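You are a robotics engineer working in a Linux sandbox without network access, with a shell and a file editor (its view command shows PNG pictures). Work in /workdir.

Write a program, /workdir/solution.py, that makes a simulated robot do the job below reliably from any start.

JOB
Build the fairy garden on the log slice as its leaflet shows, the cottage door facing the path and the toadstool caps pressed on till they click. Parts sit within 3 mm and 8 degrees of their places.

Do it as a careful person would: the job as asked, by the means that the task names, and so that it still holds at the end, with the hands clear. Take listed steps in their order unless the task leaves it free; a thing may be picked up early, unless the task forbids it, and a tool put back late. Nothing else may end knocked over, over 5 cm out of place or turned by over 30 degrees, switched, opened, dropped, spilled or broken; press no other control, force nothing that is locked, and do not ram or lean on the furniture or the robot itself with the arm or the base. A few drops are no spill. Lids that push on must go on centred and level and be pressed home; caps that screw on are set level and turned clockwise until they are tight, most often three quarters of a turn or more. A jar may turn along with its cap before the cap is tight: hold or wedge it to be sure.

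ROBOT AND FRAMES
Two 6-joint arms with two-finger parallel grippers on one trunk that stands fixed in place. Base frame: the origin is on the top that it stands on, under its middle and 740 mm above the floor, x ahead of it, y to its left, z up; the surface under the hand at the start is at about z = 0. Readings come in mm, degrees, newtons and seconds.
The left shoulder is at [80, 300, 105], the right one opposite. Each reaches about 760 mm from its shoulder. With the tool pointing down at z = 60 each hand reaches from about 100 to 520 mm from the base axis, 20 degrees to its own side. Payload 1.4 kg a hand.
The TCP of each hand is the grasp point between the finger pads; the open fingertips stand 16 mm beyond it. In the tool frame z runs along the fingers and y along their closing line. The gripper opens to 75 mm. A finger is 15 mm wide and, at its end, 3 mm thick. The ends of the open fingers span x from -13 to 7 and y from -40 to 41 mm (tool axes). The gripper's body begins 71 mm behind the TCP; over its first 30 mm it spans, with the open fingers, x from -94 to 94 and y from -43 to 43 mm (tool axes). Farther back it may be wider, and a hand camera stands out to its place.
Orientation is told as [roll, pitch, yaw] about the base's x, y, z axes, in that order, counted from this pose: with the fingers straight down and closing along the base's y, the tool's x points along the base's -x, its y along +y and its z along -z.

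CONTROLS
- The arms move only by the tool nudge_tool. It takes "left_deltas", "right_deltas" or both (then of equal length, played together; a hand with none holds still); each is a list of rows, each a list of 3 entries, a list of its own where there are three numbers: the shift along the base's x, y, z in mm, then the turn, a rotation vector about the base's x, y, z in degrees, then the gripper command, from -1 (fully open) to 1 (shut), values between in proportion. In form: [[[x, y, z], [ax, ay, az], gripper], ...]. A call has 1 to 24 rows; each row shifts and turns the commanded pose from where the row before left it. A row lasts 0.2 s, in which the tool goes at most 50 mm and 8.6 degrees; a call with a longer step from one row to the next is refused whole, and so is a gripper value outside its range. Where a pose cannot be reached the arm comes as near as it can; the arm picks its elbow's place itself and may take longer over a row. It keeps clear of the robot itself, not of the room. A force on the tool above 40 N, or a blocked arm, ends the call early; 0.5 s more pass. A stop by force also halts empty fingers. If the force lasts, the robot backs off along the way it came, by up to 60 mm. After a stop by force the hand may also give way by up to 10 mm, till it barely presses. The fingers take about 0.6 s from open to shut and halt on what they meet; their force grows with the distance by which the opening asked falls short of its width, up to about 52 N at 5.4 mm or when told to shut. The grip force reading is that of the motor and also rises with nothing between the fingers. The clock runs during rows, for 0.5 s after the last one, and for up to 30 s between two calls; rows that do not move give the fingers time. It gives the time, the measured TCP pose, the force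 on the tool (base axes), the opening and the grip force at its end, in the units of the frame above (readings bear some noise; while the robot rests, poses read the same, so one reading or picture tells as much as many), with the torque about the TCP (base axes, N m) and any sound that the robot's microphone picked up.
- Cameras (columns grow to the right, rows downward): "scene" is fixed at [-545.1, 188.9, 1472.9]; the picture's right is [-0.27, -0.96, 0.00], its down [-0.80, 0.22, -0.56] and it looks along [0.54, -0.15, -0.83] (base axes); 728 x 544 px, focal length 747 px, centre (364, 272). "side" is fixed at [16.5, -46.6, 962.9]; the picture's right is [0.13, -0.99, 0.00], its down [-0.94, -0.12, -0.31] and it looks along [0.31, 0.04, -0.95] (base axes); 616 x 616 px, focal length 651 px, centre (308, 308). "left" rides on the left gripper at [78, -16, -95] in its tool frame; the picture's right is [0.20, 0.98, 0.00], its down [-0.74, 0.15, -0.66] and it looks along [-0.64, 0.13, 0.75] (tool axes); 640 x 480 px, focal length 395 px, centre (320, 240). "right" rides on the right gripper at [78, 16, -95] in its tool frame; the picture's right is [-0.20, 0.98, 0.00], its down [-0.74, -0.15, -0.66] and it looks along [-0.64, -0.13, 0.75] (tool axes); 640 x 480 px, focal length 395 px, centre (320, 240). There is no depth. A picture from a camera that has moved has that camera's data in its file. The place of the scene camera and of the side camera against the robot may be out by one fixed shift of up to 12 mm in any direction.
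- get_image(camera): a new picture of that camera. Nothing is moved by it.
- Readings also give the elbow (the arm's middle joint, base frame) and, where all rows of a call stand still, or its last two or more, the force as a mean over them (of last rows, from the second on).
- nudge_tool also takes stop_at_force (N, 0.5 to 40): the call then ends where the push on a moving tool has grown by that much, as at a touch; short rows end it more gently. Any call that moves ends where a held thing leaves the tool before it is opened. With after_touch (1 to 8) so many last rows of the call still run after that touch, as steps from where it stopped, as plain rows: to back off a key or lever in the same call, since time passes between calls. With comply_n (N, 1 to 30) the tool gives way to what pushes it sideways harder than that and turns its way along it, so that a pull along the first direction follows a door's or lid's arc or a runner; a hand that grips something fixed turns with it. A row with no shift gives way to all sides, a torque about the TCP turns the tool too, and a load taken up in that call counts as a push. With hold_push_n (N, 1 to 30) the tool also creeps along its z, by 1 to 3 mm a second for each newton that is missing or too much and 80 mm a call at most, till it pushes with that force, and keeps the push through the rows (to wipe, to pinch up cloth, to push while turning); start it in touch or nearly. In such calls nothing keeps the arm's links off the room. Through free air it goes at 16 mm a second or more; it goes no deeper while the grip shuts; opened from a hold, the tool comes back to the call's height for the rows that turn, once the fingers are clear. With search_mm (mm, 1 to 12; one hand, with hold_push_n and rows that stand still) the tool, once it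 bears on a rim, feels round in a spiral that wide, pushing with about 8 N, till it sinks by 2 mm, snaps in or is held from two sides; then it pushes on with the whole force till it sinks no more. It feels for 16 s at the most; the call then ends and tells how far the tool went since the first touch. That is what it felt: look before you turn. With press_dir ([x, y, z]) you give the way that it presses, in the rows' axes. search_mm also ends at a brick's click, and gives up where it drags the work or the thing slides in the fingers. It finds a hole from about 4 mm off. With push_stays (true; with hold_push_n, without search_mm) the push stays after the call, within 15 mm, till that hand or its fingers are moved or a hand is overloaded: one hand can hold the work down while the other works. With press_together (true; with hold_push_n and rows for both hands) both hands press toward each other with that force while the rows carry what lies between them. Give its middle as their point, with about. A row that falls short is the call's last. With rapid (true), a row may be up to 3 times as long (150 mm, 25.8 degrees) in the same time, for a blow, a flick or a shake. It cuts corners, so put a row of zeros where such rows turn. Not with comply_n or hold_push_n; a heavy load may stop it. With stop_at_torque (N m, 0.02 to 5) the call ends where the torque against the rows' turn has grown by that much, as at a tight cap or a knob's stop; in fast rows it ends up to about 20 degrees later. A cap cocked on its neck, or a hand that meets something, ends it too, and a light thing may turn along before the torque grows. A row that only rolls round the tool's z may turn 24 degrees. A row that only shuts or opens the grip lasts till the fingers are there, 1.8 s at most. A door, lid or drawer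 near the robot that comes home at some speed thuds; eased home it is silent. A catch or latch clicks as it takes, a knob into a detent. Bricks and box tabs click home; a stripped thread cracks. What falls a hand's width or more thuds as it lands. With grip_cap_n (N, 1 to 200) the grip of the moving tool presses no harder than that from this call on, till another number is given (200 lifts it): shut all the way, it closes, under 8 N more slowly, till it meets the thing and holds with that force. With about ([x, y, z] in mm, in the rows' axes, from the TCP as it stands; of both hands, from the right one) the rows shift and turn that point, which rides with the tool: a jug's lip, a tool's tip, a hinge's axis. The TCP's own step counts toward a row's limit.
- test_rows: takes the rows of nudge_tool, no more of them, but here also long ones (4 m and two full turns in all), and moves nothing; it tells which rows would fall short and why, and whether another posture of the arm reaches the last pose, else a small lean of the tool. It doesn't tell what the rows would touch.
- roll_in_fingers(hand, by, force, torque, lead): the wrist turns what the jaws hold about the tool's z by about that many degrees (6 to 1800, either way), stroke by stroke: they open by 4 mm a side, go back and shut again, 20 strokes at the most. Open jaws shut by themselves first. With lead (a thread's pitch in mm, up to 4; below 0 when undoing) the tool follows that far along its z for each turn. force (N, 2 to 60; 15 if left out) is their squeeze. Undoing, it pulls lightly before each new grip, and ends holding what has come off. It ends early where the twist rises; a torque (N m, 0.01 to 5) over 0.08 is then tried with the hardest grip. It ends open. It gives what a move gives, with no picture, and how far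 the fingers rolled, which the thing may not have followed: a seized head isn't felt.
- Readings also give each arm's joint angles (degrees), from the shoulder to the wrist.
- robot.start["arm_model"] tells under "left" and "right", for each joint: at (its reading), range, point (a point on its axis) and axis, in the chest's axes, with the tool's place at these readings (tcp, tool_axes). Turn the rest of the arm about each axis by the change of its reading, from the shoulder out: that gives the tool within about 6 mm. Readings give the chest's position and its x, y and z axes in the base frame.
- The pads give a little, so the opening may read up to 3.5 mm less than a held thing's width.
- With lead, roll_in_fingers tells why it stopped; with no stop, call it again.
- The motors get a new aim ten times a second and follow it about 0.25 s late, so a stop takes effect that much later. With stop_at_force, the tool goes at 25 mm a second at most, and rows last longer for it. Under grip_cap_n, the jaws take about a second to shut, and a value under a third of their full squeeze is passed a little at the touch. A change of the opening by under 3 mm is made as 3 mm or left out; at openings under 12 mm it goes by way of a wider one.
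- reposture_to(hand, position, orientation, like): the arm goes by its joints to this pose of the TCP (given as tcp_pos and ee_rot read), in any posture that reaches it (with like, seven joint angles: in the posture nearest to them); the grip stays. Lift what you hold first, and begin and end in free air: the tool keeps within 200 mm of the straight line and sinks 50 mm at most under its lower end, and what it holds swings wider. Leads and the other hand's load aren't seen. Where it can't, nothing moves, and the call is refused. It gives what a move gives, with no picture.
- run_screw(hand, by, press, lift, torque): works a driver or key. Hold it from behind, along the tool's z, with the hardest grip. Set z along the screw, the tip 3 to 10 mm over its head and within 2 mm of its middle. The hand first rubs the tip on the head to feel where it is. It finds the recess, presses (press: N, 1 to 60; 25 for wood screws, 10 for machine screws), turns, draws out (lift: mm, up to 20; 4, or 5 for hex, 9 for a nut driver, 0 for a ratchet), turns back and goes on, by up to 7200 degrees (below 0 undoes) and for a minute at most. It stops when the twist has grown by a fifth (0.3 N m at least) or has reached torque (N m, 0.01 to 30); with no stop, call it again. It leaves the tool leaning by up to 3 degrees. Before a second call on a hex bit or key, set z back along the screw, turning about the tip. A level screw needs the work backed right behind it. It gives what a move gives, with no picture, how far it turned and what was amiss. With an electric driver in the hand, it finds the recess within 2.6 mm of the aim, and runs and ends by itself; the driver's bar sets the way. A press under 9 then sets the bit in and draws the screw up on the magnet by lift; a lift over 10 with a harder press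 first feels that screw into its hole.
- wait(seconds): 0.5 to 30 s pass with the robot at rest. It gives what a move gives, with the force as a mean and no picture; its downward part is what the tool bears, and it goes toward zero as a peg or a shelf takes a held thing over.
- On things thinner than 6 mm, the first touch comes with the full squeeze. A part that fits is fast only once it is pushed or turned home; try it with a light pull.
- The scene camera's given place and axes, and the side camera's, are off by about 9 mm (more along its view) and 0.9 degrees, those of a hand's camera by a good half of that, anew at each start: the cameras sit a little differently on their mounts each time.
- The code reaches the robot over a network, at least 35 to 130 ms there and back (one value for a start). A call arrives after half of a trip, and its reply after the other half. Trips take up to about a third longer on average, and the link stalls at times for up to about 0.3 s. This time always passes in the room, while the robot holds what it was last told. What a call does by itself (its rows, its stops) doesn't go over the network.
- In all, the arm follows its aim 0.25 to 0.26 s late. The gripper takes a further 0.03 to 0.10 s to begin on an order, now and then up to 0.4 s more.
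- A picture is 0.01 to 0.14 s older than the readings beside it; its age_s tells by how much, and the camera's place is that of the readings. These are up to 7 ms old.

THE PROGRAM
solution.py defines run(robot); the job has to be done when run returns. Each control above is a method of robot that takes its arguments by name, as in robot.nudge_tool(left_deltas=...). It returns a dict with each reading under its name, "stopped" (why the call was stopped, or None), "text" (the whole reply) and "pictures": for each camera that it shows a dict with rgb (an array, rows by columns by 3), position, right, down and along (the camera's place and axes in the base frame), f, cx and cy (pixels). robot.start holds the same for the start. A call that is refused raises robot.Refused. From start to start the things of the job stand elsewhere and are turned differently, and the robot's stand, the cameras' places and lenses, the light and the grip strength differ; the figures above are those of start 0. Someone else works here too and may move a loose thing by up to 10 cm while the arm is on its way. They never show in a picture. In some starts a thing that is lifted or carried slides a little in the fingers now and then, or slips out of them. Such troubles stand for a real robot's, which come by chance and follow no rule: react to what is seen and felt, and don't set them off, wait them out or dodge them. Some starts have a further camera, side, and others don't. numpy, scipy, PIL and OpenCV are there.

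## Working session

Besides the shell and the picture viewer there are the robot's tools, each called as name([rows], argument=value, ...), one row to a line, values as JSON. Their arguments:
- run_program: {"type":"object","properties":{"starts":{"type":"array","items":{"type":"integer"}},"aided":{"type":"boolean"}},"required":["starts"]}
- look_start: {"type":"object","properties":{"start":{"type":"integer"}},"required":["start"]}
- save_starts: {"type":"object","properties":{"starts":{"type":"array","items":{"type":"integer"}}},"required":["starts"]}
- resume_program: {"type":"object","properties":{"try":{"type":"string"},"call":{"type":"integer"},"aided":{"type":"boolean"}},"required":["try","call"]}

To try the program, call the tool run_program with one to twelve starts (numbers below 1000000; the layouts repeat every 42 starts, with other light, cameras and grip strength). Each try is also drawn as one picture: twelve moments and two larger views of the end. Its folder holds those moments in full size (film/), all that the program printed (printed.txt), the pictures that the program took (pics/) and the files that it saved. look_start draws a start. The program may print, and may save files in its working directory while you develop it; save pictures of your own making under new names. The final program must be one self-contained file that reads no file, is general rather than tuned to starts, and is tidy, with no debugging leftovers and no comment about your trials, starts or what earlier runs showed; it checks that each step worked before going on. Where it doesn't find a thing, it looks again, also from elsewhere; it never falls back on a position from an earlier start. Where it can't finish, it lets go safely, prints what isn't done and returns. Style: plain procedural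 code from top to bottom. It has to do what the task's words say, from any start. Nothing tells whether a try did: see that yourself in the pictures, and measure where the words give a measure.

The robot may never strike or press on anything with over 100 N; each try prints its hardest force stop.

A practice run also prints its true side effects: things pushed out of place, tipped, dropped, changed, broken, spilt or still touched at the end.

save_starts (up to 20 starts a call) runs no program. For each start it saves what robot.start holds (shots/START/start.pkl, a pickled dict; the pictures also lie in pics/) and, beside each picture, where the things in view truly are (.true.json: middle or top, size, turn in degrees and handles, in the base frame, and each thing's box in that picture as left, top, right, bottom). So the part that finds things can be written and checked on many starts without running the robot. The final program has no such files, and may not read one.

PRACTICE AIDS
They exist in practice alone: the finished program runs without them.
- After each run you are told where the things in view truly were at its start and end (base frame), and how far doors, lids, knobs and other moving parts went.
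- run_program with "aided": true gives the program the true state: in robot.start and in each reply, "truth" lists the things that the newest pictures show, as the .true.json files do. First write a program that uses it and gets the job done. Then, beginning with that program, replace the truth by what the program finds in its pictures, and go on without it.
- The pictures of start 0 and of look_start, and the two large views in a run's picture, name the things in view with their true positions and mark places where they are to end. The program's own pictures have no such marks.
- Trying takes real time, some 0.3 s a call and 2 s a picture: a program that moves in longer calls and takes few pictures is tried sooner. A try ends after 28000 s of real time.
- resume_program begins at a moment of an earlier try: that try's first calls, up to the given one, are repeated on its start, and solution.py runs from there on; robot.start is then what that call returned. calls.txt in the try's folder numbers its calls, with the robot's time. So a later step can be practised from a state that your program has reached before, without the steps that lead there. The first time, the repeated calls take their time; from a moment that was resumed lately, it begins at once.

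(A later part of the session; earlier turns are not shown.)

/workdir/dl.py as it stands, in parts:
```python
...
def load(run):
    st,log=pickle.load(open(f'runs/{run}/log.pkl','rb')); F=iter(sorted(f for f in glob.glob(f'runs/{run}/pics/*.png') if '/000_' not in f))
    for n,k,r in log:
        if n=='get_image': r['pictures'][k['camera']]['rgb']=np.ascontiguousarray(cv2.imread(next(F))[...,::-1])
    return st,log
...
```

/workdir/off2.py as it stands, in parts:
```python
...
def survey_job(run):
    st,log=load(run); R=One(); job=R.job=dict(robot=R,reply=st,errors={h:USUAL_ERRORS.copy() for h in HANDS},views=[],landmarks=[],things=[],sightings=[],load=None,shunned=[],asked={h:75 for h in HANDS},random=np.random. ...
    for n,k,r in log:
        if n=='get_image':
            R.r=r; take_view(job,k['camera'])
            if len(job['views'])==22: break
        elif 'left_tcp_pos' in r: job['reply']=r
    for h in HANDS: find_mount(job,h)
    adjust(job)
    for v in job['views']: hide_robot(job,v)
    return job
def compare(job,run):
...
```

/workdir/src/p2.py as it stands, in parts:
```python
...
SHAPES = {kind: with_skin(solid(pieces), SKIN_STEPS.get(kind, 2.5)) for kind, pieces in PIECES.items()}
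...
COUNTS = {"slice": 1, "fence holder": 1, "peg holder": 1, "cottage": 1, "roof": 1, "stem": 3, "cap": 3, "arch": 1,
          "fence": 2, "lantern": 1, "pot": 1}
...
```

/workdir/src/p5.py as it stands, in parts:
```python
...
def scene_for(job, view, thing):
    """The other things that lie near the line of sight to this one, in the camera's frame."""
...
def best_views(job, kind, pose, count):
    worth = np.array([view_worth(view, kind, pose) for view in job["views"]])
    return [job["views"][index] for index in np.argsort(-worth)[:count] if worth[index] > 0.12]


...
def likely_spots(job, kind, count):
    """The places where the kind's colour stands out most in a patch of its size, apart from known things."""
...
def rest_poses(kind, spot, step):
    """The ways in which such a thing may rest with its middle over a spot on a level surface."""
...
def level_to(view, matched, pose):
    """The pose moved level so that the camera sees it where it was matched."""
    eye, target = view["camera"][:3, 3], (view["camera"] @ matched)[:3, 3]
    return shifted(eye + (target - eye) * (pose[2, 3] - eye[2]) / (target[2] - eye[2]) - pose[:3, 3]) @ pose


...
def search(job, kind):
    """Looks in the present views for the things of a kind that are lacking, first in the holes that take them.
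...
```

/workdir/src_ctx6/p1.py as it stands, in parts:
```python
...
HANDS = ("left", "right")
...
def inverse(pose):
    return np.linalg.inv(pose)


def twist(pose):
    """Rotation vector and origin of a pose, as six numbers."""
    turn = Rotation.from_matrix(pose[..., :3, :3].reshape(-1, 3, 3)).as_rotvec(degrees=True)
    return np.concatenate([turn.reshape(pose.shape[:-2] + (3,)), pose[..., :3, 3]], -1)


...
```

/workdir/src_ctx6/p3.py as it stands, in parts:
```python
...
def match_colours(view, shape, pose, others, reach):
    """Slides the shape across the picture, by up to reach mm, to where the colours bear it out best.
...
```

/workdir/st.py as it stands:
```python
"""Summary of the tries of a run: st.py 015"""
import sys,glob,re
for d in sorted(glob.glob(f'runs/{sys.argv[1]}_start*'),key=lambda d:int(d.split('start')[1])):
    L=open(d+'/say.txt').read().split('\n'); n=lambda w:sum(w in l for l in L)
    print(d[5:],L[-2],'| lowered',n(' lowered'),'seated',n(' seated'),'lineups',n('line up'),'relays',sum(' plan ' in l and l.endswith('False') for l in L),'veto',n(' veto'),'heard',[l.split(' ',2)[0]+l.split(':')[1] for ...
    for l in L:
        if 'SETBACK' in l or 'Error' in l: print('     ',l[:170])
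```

View /workdir/v/a.png

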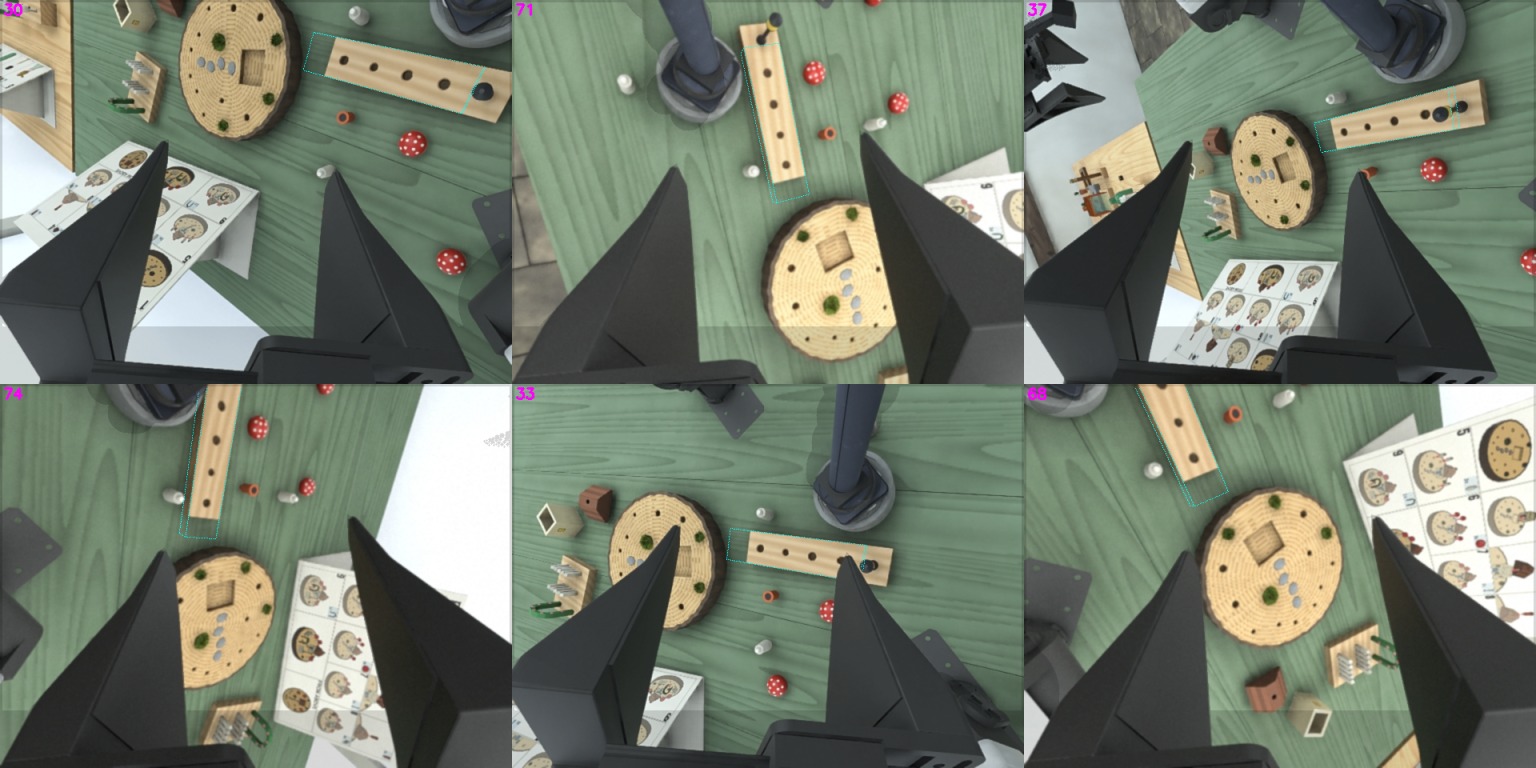

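```bash
cd /workdir && cat dl.py | head -50; cat > t5.py <<'E'
from off2 import *
import off2
job=survey_job('018_start41'); job['clicks']=0
for k in ('slice','fence holder'): search(job,k)
kind='peg holder'
spots=likely_spots(job,kind,6); print(spots)
poses=rest_poses(kind,spots[0],6)
vs=best_views(job,kind,poses[0],4); print([ [i for i,v in enumerate(job['views']) if v is w] for w in vs])
for view in vs:
    others=scene_for(job,view,{'kind':kind,'pose':poses[0]})
    R=[(match_colours(view,SHAPES[kind],inverse(view['camera'])@p,others,45),p) for p in poses]
    (s,sh,m),p=max(R,key=lambda r:r[0][0]); print(s,sh,twist(level_to(view,m,p)))
E
python3 t5.py
```

```text
import pickle,glob,numpy as np,cv2,json
from scipy.spatial.transform import Rotation
KIND={'log slice':'slice','fairy cottage':'cottage','cottage roof':'roof','chimney pot':'pot','toy lantern':'lantern','toadstool stem':'stem','picket fence':'fence','rose arch':'arch','toadstool cap':'cap','fence holder':'fence holder','peg holder':'peg holder'}
def load(run):
    st,log=pickle.load(open(f'runs/{run}/log.pkl','rb')); F=iter(sorted(f for f in glob.glob(f'runs/{run}/pics/*.png') if '/000_' not in f))
    for n,k,r in log:
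        if n=='get_image': r['pictures'][k['camera']]['rgb']=np.ascontiguousarray(cv2.imread(next(F))[...,::-1])
    return st,log
def truth0(run):
    from tr import things
    s=int(run.split('start')[1]); D={}
    st,log=pickle.load(open(f'runs/{run}/log.pkl','rb'))
    for T in [st.get('truth',[])]+[r.get('truth',[]) for n,k,r in log[:50] if n=='get_image']+[things(s%42)]:
        for t in T:
            if t['name'] in KIND and not any(u['name']==t['name'] and np.hypot(*(np.array(u['centre'])-t['centre'])[:2])<6 for u in D.values()): D[len(D)]=t
    return list(D.values())Traceback (most recent call last):
  File "/workdir/t5.py", line 3, in <module>
    job=survey_job('018_start41'); job['clicks']=0
  File "/workdir/off2.py", line 19, in survey_job
    R.r=r; take_view(job,k['camera'])
           ~~~~~~~~~^^^^^^^^^^^^^^^^^
  File "src/p5.py", line 44, in take_view
    take_in(job, job["robot"].wait(seconds=0.5))
    ~~~~~~~^^^^^^^^^^^^^^^^^^^^^^^^^^^^^^^^^^^^^
  File "src/p5.py", line 32, in take_in
    job["clicks"] += "snap" in reply["text"]
    ~~~^^^^^^^^^^
KeyError: 'clicks'
```

```bash
cd /workdir && python3 - <<'E'
s=open('off2.py').read()
s=s.replace("shunned=[],asked={h:75 for h in HANDS},","shunned={h:[] for h in HANDS},clicks=0,focus=None,clutter=np.zeros((0,3)),")
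open('off2.py','w').write(s)
s=open('dl.py').read()
s=s.replace("F=iter(sorted(f for f in glob.glob(f'runs/{run}/pics/*.png') if '/000_' not in f))\n    for n,k,r in log:\n","F=iter(sorted((f for f in glob.glob(f'runs/{run}/pics/*.png') if '/000_' not in f),key=lambda f:int(f.split('/')[-1].split('_')[0])))\n    for n,k,r in log[:upto]:\n").replace("def load(run):","def load(run,upto=110):")
open('dl.py','w').write(s)
E
python3 t5.py
```

```text
mount left [0.26, 0.22, -0.13, 1.33, -0.53, -9.02] 0.53 417
mount right [0.31, -0.14, 0.08, 0.53, 0.46, 4.95] 0.55 388
slice []
slice [(0.78, 357.0, -102.0), (0.18, 895.0, 415.0), (0.08, 910.0, -632.0)]
confirm slice [319.54, -126.39, 26.5] 0.71 [0.74, 0.7, 0.75, 0.8, 0.71, 0.85, 0.69, 0.64]
fence holder []
fence holder [(0.65, 568.0, -241.0), (0.54, 922.0, -458.0), (0.45, 128.0, 9.0), (0.36, 673.0, -719.0), (0.35, 721.0, -92.0), (0.2, 518.0, -339.0)]
choose [0.55, 0.13] [[0.0, 0.0, 120.0], [0.0, 0.0, 78.0]]
confirm fence holder [562.53, -238.63, 10.0] 0.5 [0.58, 0.47, 0.48, 0.48, 0.47, 0.57, 0.55, 0.42]
[[ 120.   10.    0.]
 [ 895. -470.    0.]
 [ 660. -705.    0.]
 [ 700. -110.    0.]
 [ 495. -360.    0.]
 [ 785.  125.    0.]]
[[7], [19], [8], [9]]
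0.6604236582138174 0.9984423676012459 [  0.     0.   132.   116.64   9.06   0.  ]
0.7421112981127427 0.9984984984984991 [  0.     0.   132.   109.64  19.72   0.  ]
0.5437141610175402 0.9193267058028745 [  0.     0.   138.   120.07   6.39   0.  ]
0.6147030610520787 0.9984802431610942 [  0.     0.   132.   115.98  11.09   0.  ]
```

```bash
cd /workdir && ls runs | tr '\n' ' '; cat ed.py; cat > t6.py <<'E'
from off2 import *
import off2
off2.VERB=False
for run in sys.argv[1:]:
    t0=time.time()
    try: job=survey_job(run)
    except Setback as e: print(run,e); continue
    for k in COUNTS: search(job,k)
    print(run,'%.0fs'%(time.time()-t0),compare(job,run),flush=True)
E
```

```text
002_start1 005_start23 006_start4 006_start6 007_start4 008_start6 009_start6 010_start4 010_start5 010_start6 010_start7 011_start0 011_start1 011_start14 011_start17 011_start19 011_start2 011_start21 011_start24 011_start3 011_start30 011_start34 011_start4 012_start3 012_start4 013_start3 013_start45 014_start5 014_start6 015_start0 015_start1 015_start10 015_start11 015_start12 015_start2 015_start3 015_start4 015_start6 015_start7 015_start8 015_start9 016_start5 016_start7 017_start0 017_start1 017_start10 017_start11 017_start12 017_start15 017_start19 017_start2 017_start3 017_start4 017_start7 017_start8 018_start1 018_start13 018_start16 018_start17 018_start18 018_start21 018_start22 018_start24 018_start27 018_start30 018_start34 018_start41 def sub(f,a,b,n=1):
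    s=open('src/'+f+'.py').read(); assert s.count(a)==n,(f,s.count(a),a[:60]); open('src/'+f+'.py','w').write(s.replace(a,b))
def func(f,name,new):
    import re
    s=open('src/'+f+'.py').read(); m=re.search(r'^def '+name+r'\(.*?\n(?=\n\n\S|\Z)',s,re.S|re.M); assert m,name
    open('src/'+f+'.py','w').write(s[:m.start()]+new.lstrip('\n')+s[m.end():])
```

```bash
cd /workdir && python3 st.py 018; grep -h " mount" runs/01[78]_start*/say.txt | awk '{print $(NF-1)}' | sort -n | head -12 | tr '\n' ' '; grep " mount" runs/018_start27/say.txt; cut -c1-200 runs/018_start16/say.txt | awk '$1>=78 && $1<330' | grep -v -E "travel|follow|line up|\[\(|choose|confirm" | head -90
```

```text
018_start1 618 771s cpu 63.3 | lowered 14 seated 10 lineups 45 relays 0 veto 0 heard []
018_start13 885 897s cpu 86.32 | lowered 13 seated 10 lineups 50 relays 1 veto 123 heard []
      406 283s SETBACK a move of the left hand ended early: out of reach
018_start16 1127 1511s cpu 111.63 | lowered 31 seated 11 lineups 118 relays 0 veto 0 heard []
      93 170s SETBACK a move of the left hand ended early: stopped in row 8 (left hand): the held thing left the tool; the commanded pose is now the measured one
      273 390s SETBACK the roof didn't go into its seat
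      370 510s SETBACK the roof didn't go into its seat
      470 631s SETBACK the roof didn't go into its seat
      513 701s SETBACK the roof slipped out of the fingers
      823 1079s SETBACK a move of the left hand ended early: out of reach
      861 1153s SETBACK the cap can't be put there as it is held
018_start17 660 862s cpu 77.41 | lowered 13 seated 10 lineups 46 relays 0 veto 0 heard []
018_start18 652 851s cpu 77.69 | lowered 13 seated 10 lineups 52 relays 1 veto 0 heard []
018_start21 823 1046s cpu 75.42 | lowered 23 seated 10 lineups 94 relays 0 veto 0 heard []
      671 844s SETBACK the arch didn't go into its seat
018_start22 637 851s cpu 79.39 | lowered 14 seated 10 lineups 47 relays 0 veto 0 heard []
      320 445s SETBACK the stem isn't where it was
018_start24 649 823s cpu 68.4 | lowered 13 seated 10 lineups 63 relays 0 veto 0 heard []
018_start27 707 985s cpu 87.51 | lowered 13 seated 10 lineups 44 relays 1 veto 0 heard []
      79 120s SETBACK the right fingers weren't found in their camera's pictures
018_start30 606 780s cpu 57.07 | lowered 13 seated 10 lineups 48 relays 0 veto 0 heard []
018_start34 604 797s cpu 65.74 | lowered 13 seated 10 lineups 47 relays 0 veto 0 heard []
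018_start41 1715 2822s cpu 307.74 | lowered 9 seated 6 lineups 32 relays 0 veto 8 heard []
      384 550s SETBACK the stem isn't where it was
      437 653s SETBACK the fingers didn't shut on the stem as they should
      482 746s SETBACK the stem isn't where it was
      668 1077s SETBACK the right arm found no free way
      669 1081s SETBACK the right arm found no free way
      969 1486s SETBACK a lantern wasn't found
      1100 1706s SETBACK a lantern wasn't found
      1257 1986s SETBACK a stem wasn't found
      1422 2279s SETBACK a stem wasn't found
      1577 2565s SETBACK a stem wasn't found
      1713 2815s SETBACK a stem wasn't found
0.28 0.51 0.51 0.52 0.53 0.53 0.53 0.53 0.53 0.53 0.53 0.53 79 120s mount left [0.62, -0.16, 0.05, -0.1, -1.95, -4.26] 0.56 388
79 120s mount right [0.29, 0.23, -0.21, -0.41, -4.19, 11.71] 0.28 338
155 234s mount left [0.64, -0.15, 0.05, -0.13, -1.92, -4.24] 0.56 390
155 234s mount right [0.02, 0.24, -0.04, 2.88, -3.96, 0.4] 0.56 378
78 118s mount left [-0.03, 0.24, -0.11, 4.44, -0.23, -8.95] 0.55 424
78 118s mount right [0.24, 0.04, 0.0, 2.68, 2.62, 0.31] 0.53 411
78 118s slice []
78 118s fence holder []
78 118s peg holder []
78 118s ====== cottage (0, 52, 28, 0)
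78 118s door [0.2, -0.6, -1.93, 0.0]
78 118s ====== cottage (0, 52, 28, 0)
78 118s plan [79.57, 86.9, 30.05] left 1.1 50 24.0 [0.0, 0.0, 0.0] True
87 162s observe cottage 0.57 0.69 0.71 373 [-0.54, 0.37, 0.07, -1.73, -0.52, 2.82]
90 164s observe cottage 0.62 0.71 0.74 364 [-1.67, 1.13, 0.28, -1.83, -0.73, 3.23]
92 167s gripped cottage 50 49.1 [0.23, 0.05, 0.04, -0.18, -1.4, -0.12]
93 170s SETBACK a move of the left hand ended early: stopped in row 8 (left hand): the held thing left the tool; the commanded pose is now the measured one
111 204s ====== cottage (0, 52, 28, 0)
111 204s door [0.2, -0.56, 0.1, 0.0]
118 219s door [-1.66, -0.56, 0.1, 0.0]
118 219s ====== cottage (0, 52, 28, 0)
118 219s plan [76.19, 86.52, 30.05] left 3.44 50 30.0 [0.0, 0.0, 0.0] True
129 239s observe cottage 0.62 0.76 0.61 332 [-0.29, 0.03, 0.16, -0.02, -0.93, 1.82]
132 242s observe cottage 0.58 0.65 0.71 342 [-1.44, 0.77, 0.09, -0.12, -1.18, 2.27]
134 245s gripped cottage 50 49.0 [0.08, -0.22, 0.15, -1.12, 1.92, -0.12]
137 248s load cottage 0.68 486 [-0.28, 1.41, 0.1, 0.38, 0.14, -0.41] 49.0
137 248s ====== cottage (0, 52, 28, 0)
142 257s load cottage 0.62 486 [0.0, -0.0, -0.0, 0.0, -0.0, 0.0] 49.0
142 257s observe slice 0.83 0.99 0.32 63 [-0.43, -0.18, 0.14, 0.29, -1.53, 2.68]
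145 260s load cottage 0.67 487 [-0.03, 1.8, -0.12, 0.7, -0.05, 0.17] 49.0
145 260s observe slice 0.58 0.69 0.34 203 [-0.18, 0.08, 0.13, -0.06, -0.24, 1.12]
148 262s load cottage 0.62 484 [0.0, -0.0, 0.0, -0.0, 0.0, -0.0] 49.0
148 262s observe slice 0.64 0.79 0.35 164 [-0.22, 0.02, -0.22, -1.31, -1.03, 0.6]
152 266s load cottage 0.61 484 [0.0, -0.0, 0.0, -0.0, 0.0, -0.0] 49.0
152 266s observe slice 0.62 0.79 0.34 159 [-0.21, -0.03, -0.28, -1.11, -1.06, 0.23]
155 268s load cottage 0.6 484 [0.0, -0.0, 0.0, -0.0, 0.0, -0.0] 49.0
155 268s observe slice 0.62 0.79 0.34 162 [-0.06, 0.02, -0.15, -1.26, -0.99, 0.02]
156 270s lowered [0.13, -0.16, 5.85] [-0.7, -0.9, 1.0]
157 272s press 6.0 [-1.9, 3.0, 5.2] [0.65, 0.91, 0.03] [-0.37, 1.57, -7.04] [-0.2, 0.79, 0.08, 0.17, -0.37, -0.06] [0.0, 2.14, 1.37, 1.83, -1.78, 0.07]
158 273s pressed [0.53, 1.18, 0.47] [0.8, -3.4, -0.6]
160 274s load cottage 0.65 427 [0.0, -0.0, 0.0, -0.0, 0.0, -0.0] 49.0
160 274s observe slice 0.43 0.55 0.34 243 [0.05, 0.14, 0.21, -0.3, -0.33, 0.23]
160 274s seated cottage [-1.14, -0.51, -0.0] -1.2 0.21
164 279s observe cottage 0.38 0.55 0.79 438 [0.27, 0.95, 0.13, 0.97, -0.58, -1.76]
164 279s ====== roof (0, 52, 80, 0)
164 279s door [1.53, 0.0, 0.1, 0.0]
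164 279s ====== roof (0, 52, 80, 0)
164 279s plan [185.32, -289.23, 19.2] right 3.04 54.6 -18.0 [0.0, 0.0, 0.0] True
172 292s observe roof 0.53 0.57 0.99 456 [-0.51, -0.59, -0.14, -3.92, -1.33, 3.91]
175 295s observe roof 0.56 0.62 0.96 417 [1.06, 1.38, -0.12, -2.53, -1.62, 2.6]
177 298s gripped roof 54.6 53.4 [0.02, 0.36, -0.03, 0.91, -0.09, -0.76]
180 302s load roof 0.57 454 [0.01, 0.47, 0.1, -0.26, 0.66, -0.37] 53.4
180 302s ====== roof (0, 52, 80, 0)
186 308s load roof 0.6 458 [-0.01, 0.45, -0.16, 1.59, -0.26, -2.43] 53.4
186 308s observe cottage 0.0 0 0.2 0 None
189 312s load roof 0.63 460 [-0.0, -0.0, 0.0, -0.0, -0.0, -0.0] 53.4
189 312s observe cottage 0.0 0 0.12 0 None
192 314s load roof 0.62 460 [-0.0, -0.0, 0.0, -0.0, -0.0, -0.0] 53.4
192 314s observe cottage 0.0 0 0.15 0 None
196 317s load roof 0.62 460 [-0.0, -0.0, 0.0, -0.0, -0.0, -0.0] 53.4
196 317s observe cottage 0.0 0 0.15 0 None
197 319s lowered [0.3, 0.97, 4.37] [0.0, 0.0, 2.0]
198 320s press 6.0 [-0.2, 0.9, 6.2] [-0.59, -0.14, -0.09] [0.1, -1.7, -2.58] [0.01, -0.01, 0.39, -0.23, 0.61, 0.02] [0.0, 1.82, 1.42, 2.33, 3.6, -0.07]
199 322s pressed [0.29, 0.23, 4.64] [2.2, 1.2, 0.1]
202 324s load roof 0.63 460 [-0.0, -0.0, 0.0, -0.0, -0.0, -0.0] 53.4
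202 324s observe cottage 0.0 0 0.18 0 None
205 326s load roof 0.63 460 [-0.0, -0.0, 0.0, -0.0, -0.0, -0.0] 53.4
205 326s observe cottage 0.0 0 0.18 0 None
208 329s load roof 0.62 460 [-0.0, -0.0, 0.0, -0.0, -0.0, -0.0] 53.4
208 329s observe cottage 0.0 0 0.12 0 None
211 331s load roof 0.62 460 [-0.0, -0.0, 0.0, -0.0, -0.0, -0.0] 53.4
211 331s observe cottage 0.0 0 0.17 19 [-0.01, 0.13, -0.16, 7.37, 1.16, 0.21]
214 334s load roof 0.62 460 [-0.0, -0.0, 0.0, -0.0, -0.0, -0.0] 53.4
214 334s observe cottage 0.0 0 0.15 9 [-0.01, 0.15, -0.21, 7.91, 0.87, 0.24]
215 335s lowered [0.35, 2.32, 4.23] [0.5, -0.5, 3.1]
216 337s press 6.0 [1.7, -0.5, 9.7] [-0.26, -0.39, -0.01] [-0.27, -2.02, -2.38] [-0.1, -0.38, 0.95, -0.75, 0.4, -0.14] [0.0, 1.83, 1.42, 2.29, 3.58, -0.06]
217 338s pressed [-0.69, 2.02, 4.68] [-0.6, 0.0, 1.2]
220 340s load roof 0.63 460 [-0.0, -0.0, 0.0, -0.0, -0.0, -0.0] 53.4
220 340s observe cottage 0.0 0 0.18 0 None
223 342s load roof 0.62 460 [-0.0, -0.0, 0.0, -0.0, -0.0, -0.0] 53.4
223 342s observe cottage 0.15 0.23 0.22 37 [-0.06, 0.17, -0.13, 9.98, 2.98, 0.24]
226 345s load roof 0.62 460 [-0.0, -0.0, 0.0, -0.0, -0.0, -0.0] 53.4
226 345s observe cottage 0.0 0 0.19 0 None
227 346s lowered [-0.53, 1.48, 4.05] [-0.6, -0.8, 2.8]
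228 348s press 6.0 [0.4, 0.8, 7.7] [-0.39, -0.02, -0.07] [0.35, -2.42, -1.96] [-0.22, -0.01, 0.32, -0.09, 0.34, -0.2] [0.0, 1.81, 1.43, 2.35, 3.57, -0.07]
229 349s pressed [-0.49, 1.27, 4.29] [-2.2, -0.6, -0.6]
232 351s load roof 0.63 460 [-0.0, -0.0, 0.0, -0.0, -0.0, -0.0] 53.4
232 351s observe cottage 0.0 0 0.2 0 None
235 354s load roof 0.61 460 [-0.0, -0.0, 0.0, -0.0, -0.0, -0.0] 53.4
235 354s observe cottage 0.0 0 0.2 0 None
238 356s load roof 0.63 460 [-0.0, -0.0, 0.0, -0.0, -0.0, -0.0] 53.4
238 356s observe cottage 0.0 0 0.19 0 None
239 358s lowered [-0.2, 0.53, 4.0] [0.8, -0.8, 4.6]
240 359s press 6.0 [-1.9, -1.3, 6.2] [-0.58, -0.22, 0.18] [-0.68, -1.59, -2.18] [0.06, -0.12, 0.44, -0.19, 0.6, -0.2] [0.0, 1.82, 1.42, 2.32, 3.55, -0.06]
```

```bash
cd /workdir && python3 fv.py 018_start16 186,196,223,282,379,470; cut -c1-200 runs/018_start16/say.txt | awk '$1>=470 && $1<560' | grep -E "SETBACK|plan|====|gripped|seated|lowered|stock" | head -40
```

```text
470 631s SETBACK the roof didn't go into its seat
488 665s stock slice 0.62 [(0.64, 0.75), (0.64, 0.46), (0.75, 0.54)]
488 665s stock stem 0.65 [(0.74, 1.0)]
488 665s stock stem 0.58 [(0.55, 1.0), (0.7, 1.0)]
488 665s stock stem 0.51 [(0.59, 1.0)]
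488 665s stock cap 0.56 [(0.63, 1.0), (0.57, 1.0)]
488 665s stock cap 0.56 [(0.65, 0.88)]
488 665s stock fence 0.23 [(0.32, 0.39)]
488 665s stock pot 0.54 [(0.67, 0.59)]
488 665s stock cottage 0.46 [(0.53, 0.98)]
488 665s ====== roof (0, 52, 80, 0)
500 685s ====== roof (0, 52, 80, 0)
500 685s plan [309.91, -459.96, 19.2] right 0.77 54.6 18.0 [0.0, 0.0, 0.0] True
512 698s gripped roof 54.6 53.3 [-0.43, -0.39, 0.09, 0.7, -0.09, -0.18]
513 701s SETBACK the roof slipped out of the fingers
528 724s ====== roof (0, 52, 80, 0)
528 724s plan [311.73, -455.25, 19.2] right 1.16 54.6 18.0 [0.0, 0.0, 0.0] True
538 737s gripped roof 54.6 53.4 [0.05, 0.57, 0.11, -0.05, 0.6, -0.38]
541 740s ====== roof (0, 52, 80, 0)
555 760s lowered [-0.04, 0.81, 1.09] [1.0, 0.6, 0.0]
559 764s seated roof [-0.45, 0.12, 1.26] 0.06 1.3Traceback (most recent call last):
  File "/workdir/fv.py", line 37, in <module>
    mont([overlay(group(F,i),crop,max(1,480//crop) if crop else 1) for i in idx],min(len(idx),2 if len(idx)==4 else 3),'v/a.png',idx,1 if crop or len(idx)<5 else .8)
          ~~~~~~~^^^^^^^^^^^^^^^^^^^^^^^^^^^^^^^^^^^^^^^^^^^^^^^^^
  File "/workdir/fv.py", line 18, in overlay
    v=viewof(fs[-1]); im=v['smooth'].copy(); im[v['bins']==HIDDEN]=im[v['bins']==HIDDEN]*0.85
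             ~~^^^^
IndexError: list index out of range
```

```bash
cd /workdir && cut -c1-200 runs/018_start16/say.txt | awk '$1>=270 && $1<300' | grep -E "observe|load|SETBACK|stock|travel" | head -20;  cut -c1-220 runs/018_start16/say.txt | awk '$1>=770 && $1<900' | grep -v -E "follow|line up|\[\(|choose|confirm| press " | head -60
```

```text
273 390s SETBACK the roof didn't go into its seat
275 392s travel right [[11.0, 4.0, 82.0, 78.0, 52.0, 94.0]]
279 396s travel right [[-20.0, -35.0, 95.0, 80.0, 90.0, 0.0]]
281 402s travel left [[24.0, 21.0, 67.0, 81.0, 59.0, 109.0]]
285 408s travel left [[-20.0, -35.0, 95.0, 80.0, 90.0, 0.0]]
287 414s travel right [[63.0, 17.0, 76.0, 79.0, 116.0, -111.0]]
292 426s stock slice 0.66 [(0.67, 0.75), (0.74, 0.6), (0.74, 0.5)]
292 426s stock fence holder 0.68 [(0.86, 0.57)]
292 426s stock stem 0.45 [(0.52, 0.92)]
292 426s stock stem 0.55 [(0.63, 1.0)]
292 426s stock cap 0.57 [(0.6, 1.0), (0.63, 0.92)]
292 426s stock arch 0.41 [(0.53, 0.5)]
292 426s stock fence 0.64 [(0.7, 0.84), (0.73, 0.45)]
292 426s stock fence 0.4 [(0.43, 0.86), (0.5, 0.33)]
292 426s stock pot 0.64 [(0.69, 1.0), (0.68, 0.92)]
292 426s stock cottage 0.54 [(0.63, 1.0)]
293 426s travel right [[29.0, 16.0, 86.0, 67.0, 72.0, 116.0]]
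298 441s load roof 0.6 460 [-0.0, -0.0, 0.0, -0.0, -0.0, -0.0] 53.4
298 441s observe cottage 0.0 0 0.2 0 None
770 1015s observe cap 0.51 0.84 1.0 125 [0.07, -0.11, -1.31, -0.78, -0.36, 1.3]
770 1015s ====== cap (-84, 6, 66, 0)
770 1015s plan [408.98, 173.89, 9.5] left 1.17 32 21.0 [0.0, 0.0, 0.0] True
773 1019s travel left [[26.0, 15.0, 82.0, 56.0, 104.0, 28.0], [20.0, 18.0, 98.0, 52.0, 107.0, 47.0]]
777 1024s observe cap 0.61 0.82 1.0 125 [0.08, -0.24, -0.38, -0.02, 1.01, 1.13]
780 1027s observe cap 0.54 0.74 1.0 132 [0.19, -0.23, -0.76, 0.33, 0.37, 0.13]
782 1030s gripped cap 32 31.2 [0.29, -0.23, -0.07, -0.29, -0.97, 0.35]
785 1034s load cap 0.72 108 [0.01, 0.45, -0.06, -0.17, 0.51, -1.04] 31.2
785 1034s ====== cap (-84, 6, 66, 0)
786 1034s travel left [[46.0, 15.0, 86.0, 66.0, 107.0, 47.0]]
789 1037s load cap 0.88 109 [-0.01, -0.78, 0.01, 0.94, -0.08, -1.39] 31.2
789 1037s observe slice 0.4 0.48 0.32 114 [-0.04, 0.03, 0.05, 0.17, -0.4, 0.6]
792 1040s load cap 0.78 109 [-0.0, 0.0, -0.0, 0.0, 0.0, 0.0] 31.2
792 1040s observe slice 0.39 0.48 0.32 181 [0.11, 0.1, -0.14, 1.53, -0.02, -0.5]
795 1043s load cap 0.74 109 [0.0, -0.0, -0.0, -0.0, -0.0, -0.0] 31.2
795 1043s observe slice 0.36 0.44 0.34 235 [0.05, -0.01, -0.02, 1.48, 0.51, 0.4]
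798 1046s load cap 0.8 110 [0.09, -1.48, -0.03, -0.01, 0.03, 0.23] 31.2
798 1046s observe slice 0.37 0.46 0.34 237 [0.07, 0.02, -0.06, 1.31, 0.4, 0.37]
801 1048s load cap 0.82 110 [0.0, -0.0, -0.0, 0.0, -0.0, 0.0] 31.2
801 1048s observe slice 0.39 0.48 0.34 233 [0.03, -0.02, -0.13, 1.32, 0.36, 0.5]
804 1050s load cap 0.81 110 [0.0, -0.0, -0.0, -0.0, -0.0, -0.0] 31.2
804 1050s observe slice 0.36 0.44 0.34 234 [-0.01, 0.11, -0.09, 1.27, 0.3, 0.15]
805 1052s lowered [0.25, 0.7, 2.15] [0.5, -1.6, 3.8]
807 1054s pressed [0.61, 0.11, 2.21] [1.6, -1.2, 2.4]
810 1059s heard : snap
815 1065s observe cap 0.43 0.84 1.0 128 [-0.01, -0.03, -0.02, -0.55, 0.08, 1.45]
815 1065s ====== cap (76, 52, 66, 0)
815 1065s plan [158.36, 278.34, 9.5] left 4.8 32 -24.0 [0.0, 0.0, 0.0] True
818 1069s travel left [[-34.0, -19.0, 129.0, 75.0, 79.0, 39.0], [-34.0, -13.0, 140.0, 74.0, 75.0, 39.0]]
822 1077s observe cap 0.53 0.82 1.0 110 [0.09, 0.01, 0.04, -2.74, 0.13, 0.56]
823 1079s SETBACK a move of the left hand ended early: out of reach
825 1081s travel left [[-20.0, -35.0, 95.0, 80.0, 90.0, 0.0]]
827 1085s travel right [[67.0, 26.0, 82.0, 36.0, 61.0, 110.0]]
832 1095s travel right [[96.0, 19.0, 77.0, 47.0, 113.0, -108.0]]
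838 1108s travel right [[64.0, 42.0, 52.0, 62.0, 54.0, 92.0]]
844 1123s ====== cap (76, 52, 66, 0)
844 1123s plan [157.79, 278.37, 9.5] left 4.9 32 -24.0 [0.0, 0.0, 0.0] True
846 1127s travel right [[-20.0, -35.0, 95.0, 80.0, 90.0, 0.0]]
849 1136s travel left [[41.0, -7.0, 136.0, 75.0, 103.0, -31.0]]
853 1144s observe cap 0.61 0.85 1.0 111 [-0.03, -0.02, -0.75, -0.74, 1.55, 1.12]
856 1146s observe cap 0.54 0.77 1.0 132 [-0.05, -0.02, -0.03, -0.2, 0.65, 0.35]
858 1150s gripped cap 32 31.0 [0.07, -0.09, -0.25, -0.72, 0.8, 1.01]
861 1153s load cap 0.87 121 [-0.14, -1.68, -0.01, 0.2, 0.56, -0.83] 31.0
861 1153s ====== cap (76, 52, 66, 0)
861 1153s SETBACK the cap can't be put there as it is held
863 1155s travel left [[-20.0, -35.0, 95.0, 80.0, 90.0, 0.0]]
866 1162s travel right [[60.0, 41.0, 50.0, 67.0, 49.0, 86.0]]
871 1171s travel right [[88.0, 42.0, 29.0, 80.0, 100.0, -111.0]]
877 1184s travel right [[89.0, 27.0, 73.0, 45.0, 100.0, -103.0]]
880 1187s ====== cap (76, 52, 66, 0)
881 1187s travel right [[-20.0, -35.0, 95.0, 80.0, 90.0, 0.0]]
884 1197s travel left [[-94.0, 3.0, 124.0, 55.0, 66.0, 86.0]]
888 1207s load cap 0.87 120 [-0.0, -0.44, -0.0, 0.37, 0.04, 0.18] 30.9
894 1215s observe cap 0.59 0.91 1.0 113 [-0.09, 0.09, 0.66, 0.23, -1.06, 0.48]
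894 1215s ====== cap (76, 52, 66, 0)
894 1215s plan [150.2, 559.16, 9.5] left 1.61 32 27.0 [0.0, 0.0, 0.0] True
897 1217s travel left [[-95.0, 3.0, 117.0, 52.0, 63.0, 42.0], [-78.0, -1.0, 120.0, 56.0, 65.0, -75.0]]
```

```bash
cd /workdir && python3 fv.py 018_start16 186,196,223,298
```

```text
(no output)
```

View /workdir/v/a.png

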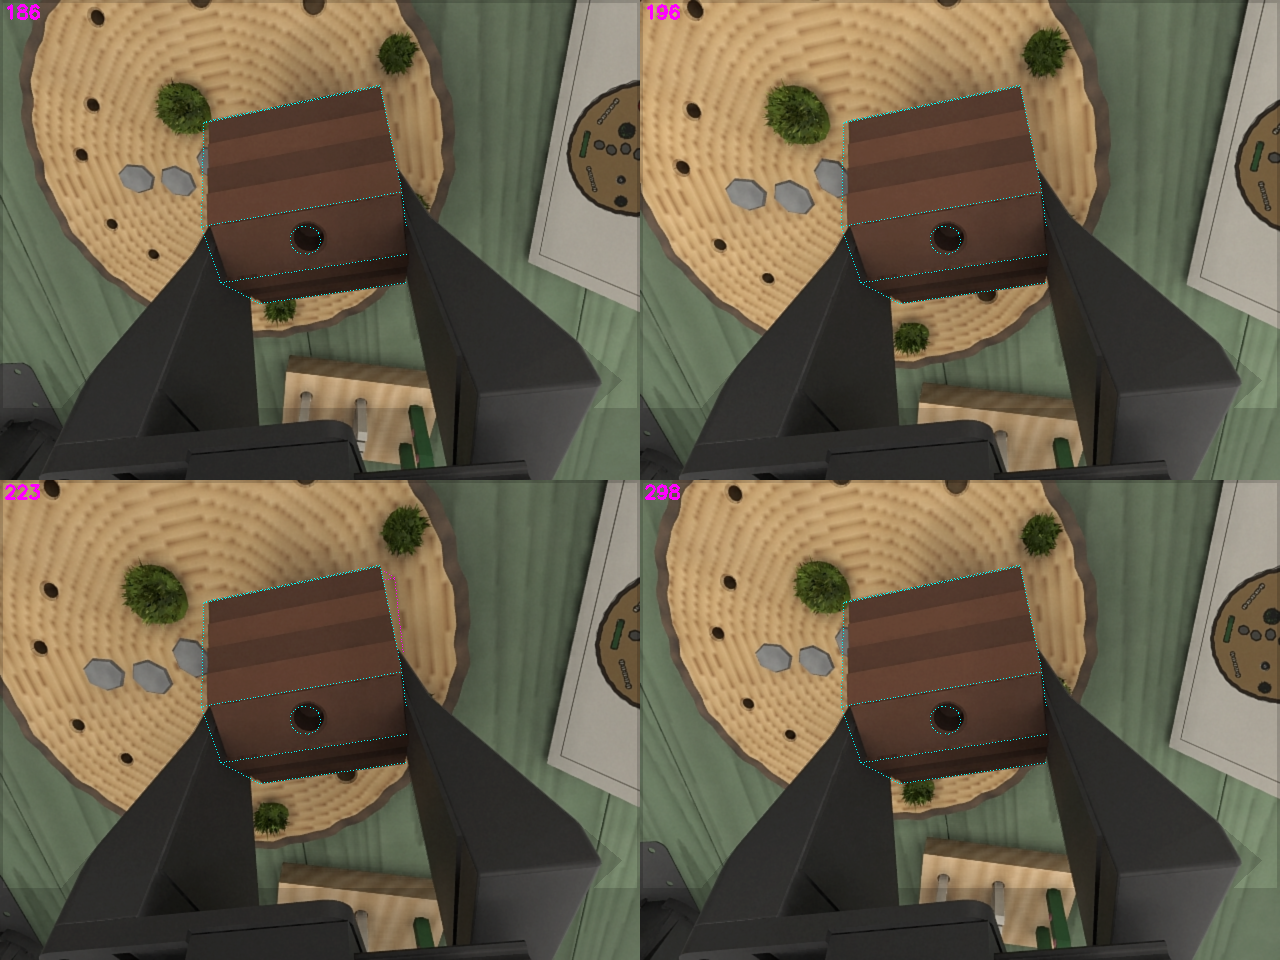

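```bash
cd /workdir && for d in runs/01[578]_start*; do awk -v d=$d '/======/{k=$4} / load /{l=1} / observe /{if(l&&(k=="roof"&&$4=="cottage"||k=="pot"&&$4=="roof")&&!seen[k]++)printf "%s q%s n%s  ",$4,$5,$8; l=0} END{print d}' $d/say.txt; done | cut -c1-70 | column -c 200; cut -c1-200 runs/018_start21/say.txt | awk '$1>=560' | grep -E "SETBACK|plan|====|gripped|seated|lowered|pressed|line up" | head -64
```

```text
563 728s ====== arch (0, -88, 27, 0)
563 728s plan [403.16, -6.2, 49.5] right 5.6 10 63.0 [0.0, 0.0, 0.0] True
575 749s gripped arch 10 9.5 [0.46, -0.26, 0.11, 0.05, -0.96, -0.89]
578 752s ====== arch (0, -88, 27, 0)
584 759s line up [1.95, 0.81, 29.71] 9.23
587 763s line up [-0.09, 0.26, -3.91] 1.27
590 765s line up [-1.23, -0.32, -3.91] 1.75
593 768s line up [-1.63, -0.0, -1.76] 1.76
596 770s line up [0.36, 0.42, 1.56] 0.72
597 772s lowered [2.0, 3.62, 11.18] [1.4, 0.6, 1.6]
599 774s pressed [2.54, 3.58, 11.52] [1.8, 1.0, 2.0]
602 777s line up [-1.16, 0.17, 5.81] 2.19
605 779s line up [0.04, 0.49, 3.95] 1.31
608 782s line up [0.87, 0.54, 2.68] 1.31
611 784s line up [0.35, -0.91, -4.54] 1.74
614 787s line up [0.1, -0.36, -1.77] 0.66
615 788s lowered [1.86, 3.99, 10.38] [-2.0, -1.1, 1.6]
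617 791s pressed [2.26, 4.16, 9.99] [-2.6, -1.9, -0.1]
620 794s line up [-0.74, -1.51, 3.7] 2.03
623 796s line up [-0.16, -0.5, 1.02] 0.62
624 798s lowered [2.61, 4.25, 10.22] [0.8, 1.6, 2.7]
626 800s pressed [3.45, 5.68, 10.05] [-1.5, -0.6, 0.7]
630 804s line up [-0.6, 2.75, 2.31] 2.92
633 806s line up [0.01, 0.76, -4.93] 1.68
637 810s line up [-0.8, -0.22, -3.04] 1.26
640 813s line up [0.2, 0.17, 1.28] 0.47
641 814s lowered [2.47, 2.73, 10.31] [0.9, 0.2, 1.0]
643 817s pressed [2.76, 2.43, 10.15] [-1.5, -1.1, 0.1]
646 819s line up [1.01, -1.46, 6.63] 2.69
649 822s line up [1.78, 0.48, 1.98] 1.94
652 824s line up [-0.06, -1.4, -4.67] 2.01
655 827s line up [0.53, 0.57, 1.89] 0.98
656 828s lowered [2.65, 3.86, 10.06] [0.9, 1.2, 3.5]
658 831s pressed [2.89, 4.56, 10.46] [-0.7, -1.1, 0.5]
661 834s line up [-3.04, 1.77, 0.25] 3.65
664 836s line up [-0.05, 0.61, 5.16] 1.67
667 838s line up [-0.14, -0.3, 0.97] 0.45
668 840s lowered [3.16, 3.68, 9.35] [-2.8, -1.9, 1.1]
670 843s pressed [0.96, 6.61, 10.06] [-0.9, 0.8, 1.3]
671 844s SETBACK the arch didn't go into its seat
693 883s ====== arch (0, -88, 27, 0)
703 904s line up [0.57, -1.14, 30.76] 9.35
707 908s line up [0.08, 1.11, -2.81] 1.42
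710 911s line up [-0.74, 0.5, -3.23] 1.41
713 913s line up [-1.06, -0.98, -2.27] 1.68
716 916s line up [0.91, 1.17, 0.83] 1.58
719 918s line up [-0.68, -0.78, 0.2] 1.11
720 920s lowered [1.08, 1.95, 9.79] [-0.2, -0.2, 0.4]
722 922s pressed [2.56, 3.28, 10.07] [0.1, -1.4, -0.1]
725 925s line up [-1.63, 0.84, 6.96] 2.92
728 928s line up [1.17, 0.99, 3.28] 1.84
731 930s line up [0.11, 0.03, -4.94] 1.49
734 933s line up [-0.16, -1.06, -3.26] 1.47
738 936s line up [-0.0, -0.76, 2.93] 1.19
739 938s lowered [2.77, 4.47, 10.09] [2.8, 1.3, 1.0]
741 940s pressed [4.02, 3.54, 9.64] [-1.2, -1.4, 0.5]
744 943s line up [-0.04, -1.07, 3.57] 1.55
747 946s line up [0.19, 0.23, 3.15] 1.05
750 948s line up [0.72, -0.31, 0.42] 0.82
751 950s lowered [4.93, 4.43, 9.75] [2.1, 1.5, 1.9]
753 952s pressed [4.72, 5.27, 9.97] [1.3, 2.0, 2.2]
756 955s line up [-0.35, 2.76, -1.87] 2.84
759 957s line up [-0.74, 0.26, -4.86] 1.66
762 960s line up [-0.86, 0.03, -2.76] 1.25bash: column: command not found
```

```bash
cd /workdir && for d in runs/01[578]_start*; do awk -v d=$d '/======/{k=$4} / load /{l=1} / observe /{if(l&&(k=="roof"&&$4=="cottage"||k=="pot"&&$4=="roof")&&!seen[k]++)printf "%s %s/%s ",substr($4,1,1),$5,$8; l=0} END{printf "| "}' $d/say.txt; done; echo; cut -c1-200 runs/018_start21/say.txt | awk '$1>=583 && $1<616' | grep -E " load |observe|follow"; cut -c1-200 runs/018_start21/say.txt | awk '$1>=760' | grep -E "lowered|seated|pressed";  python3 fv.py 018_start21 596,614,623,640
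```

```text
| | | c 0.72/243 r 0.62/272 | c 0.56/196 r 0.64/306 | c 0.42/342 r 0.59/435 | | c 0.48/202 r 0.58/287 | c 0.66/213 r 0.62/338 | c 0.54/376 r 0.59/341 | c 0.65/222 r 0.65/307 | c 0.61/182 r 0.56/322 | c 0.47/407 r 0.52/399 | c 0.46/315 r 0.18/177 | c 0.72/249 r 0.63/329 | c 0.71/245 r 0.59/343 | c 0.67/199 r 0.66/336 | c 0.64/216 r 0.58/364 | c 0.29/211 r 0.69/323 | c 0.42/384 r 0.57/433 | c 0.63/153 r 0.61/361 | c 0.63/311 r 0.59/300 | c 0.62/364 r 0.59/362 | c 0.65/288 r 0.64/291 | c 0.5/314 r 0.58/376 | c 0.66/229 r 0.54/271 | c 0.0/0 r 0.64/312 | c 0.61/197 r 0.51/310 | c 0.64/245 r 0.61/411 | c 0.6/190 r 0.65/424 | c 0.58/195 r 0.61/297 | c 0.53/328 r 0.67/166 | c 0.48/102 r 0.64/144 | c 0.54/438 r 0.67/333 | c 0.76/194 r 0.63/298 | c 0.65/215 r 0.61/347 | 
584 759s follow [0.64, 0.68, 0.68]
584 759s load arch 0.64 374 [0.0, -0.0, 0.0, -0.0, 0.0, 0.0] 9.4
584 759s observe slice 0.0 0 0.0 0 None
587 763s follow [0.62, 0.69, 0.7]
587 763s load arch 0.69 375 [0.23, 0.07, 0.22, -0.25, -0.07, 0.29] 9.4
587 763s observe slice 0.0 0 0.1 0 None
590 765s follow [0.68, 0.7, 0.7]
590 765s load arch 0.68 372 [0.0, -0.0, 0.0, -0.0, 0.0, 0.0] 9.4
590 765s observe slice 0.0 0 0.1 0 None
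593 768s follow [0.68, 0.69, 0.68]
593 768s load arch 0.68 372 [-0.0, -0.0, 0.0, -0.0, 0.0, 0.0] 9.4
593 768s observe slice 0.0 0 0.09 0 None
596 770s follow [0.66, 0.69, 0.69]
596 770s load arch 0.66 372 [-0.0, -0.0, 0.0, -0.0, 0.0, 0.0] 9.4
596 770s observe slice 0.0 0 0.06 0 None
602 777s follow [0.52, 0.68, 0.68]
602 777s load arch 0.68 375 [-0.23, -0.01, 0.4, 0.37, 0.11, -0.41] 9.4
602 777s observe slice 0.0 0 0.1 0 None
605 779s follow [0.69, 0.7, 0.7]
605 779s load arch 0.69 380 [-0.0, -0.0, 0.0, 0.0, 0.0, 0.0] 9.4
605 779s observe slice 0.0 0 0.1 0 None
608 782s follow [0.68, 0.69, 0.69]
608 782s load arch 0.68 380 [-0.0, -0.0, 0.0, -0.0, 0.0, 0.0] 9.4
608 782s observe slice 0.0 0 0.07 0 None
611 784s follow [0.68, 0.7, 0.7]
611 784s load arch 0.68 380 [-0.0, -0.0, 0.0, -0.0, 0.0, 0.0] 9.4
611 784s observe slice 0.0 0 0.09 0 None
614 787s follow [0.67, 0.69, 0.7]
614 787s load arch 0.67 380 [-0.0, -0.0, 0.0, -0.0, 0.0, 0.0] 9.4
614 787s observe slice 0.0 0 0.09 0 None
766 964s lowered [2.93, 3.39, 10.4] [2.5, 3.4, 2.3]
768 966s pressed [2.41, 2.95, 9.67] [-2.2, -2.4, -0.7]
787 983s lowered [-1.28, 0.2, 8.48] [-2.2, -2.0, 1.7]
789 985s pressed [-3.51, -0.29, -1.64] [-2.5, -2.2, -1.2]
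792 988s seated arch [-3.65, -0.52, -0.34] -1.0 -0.1
```

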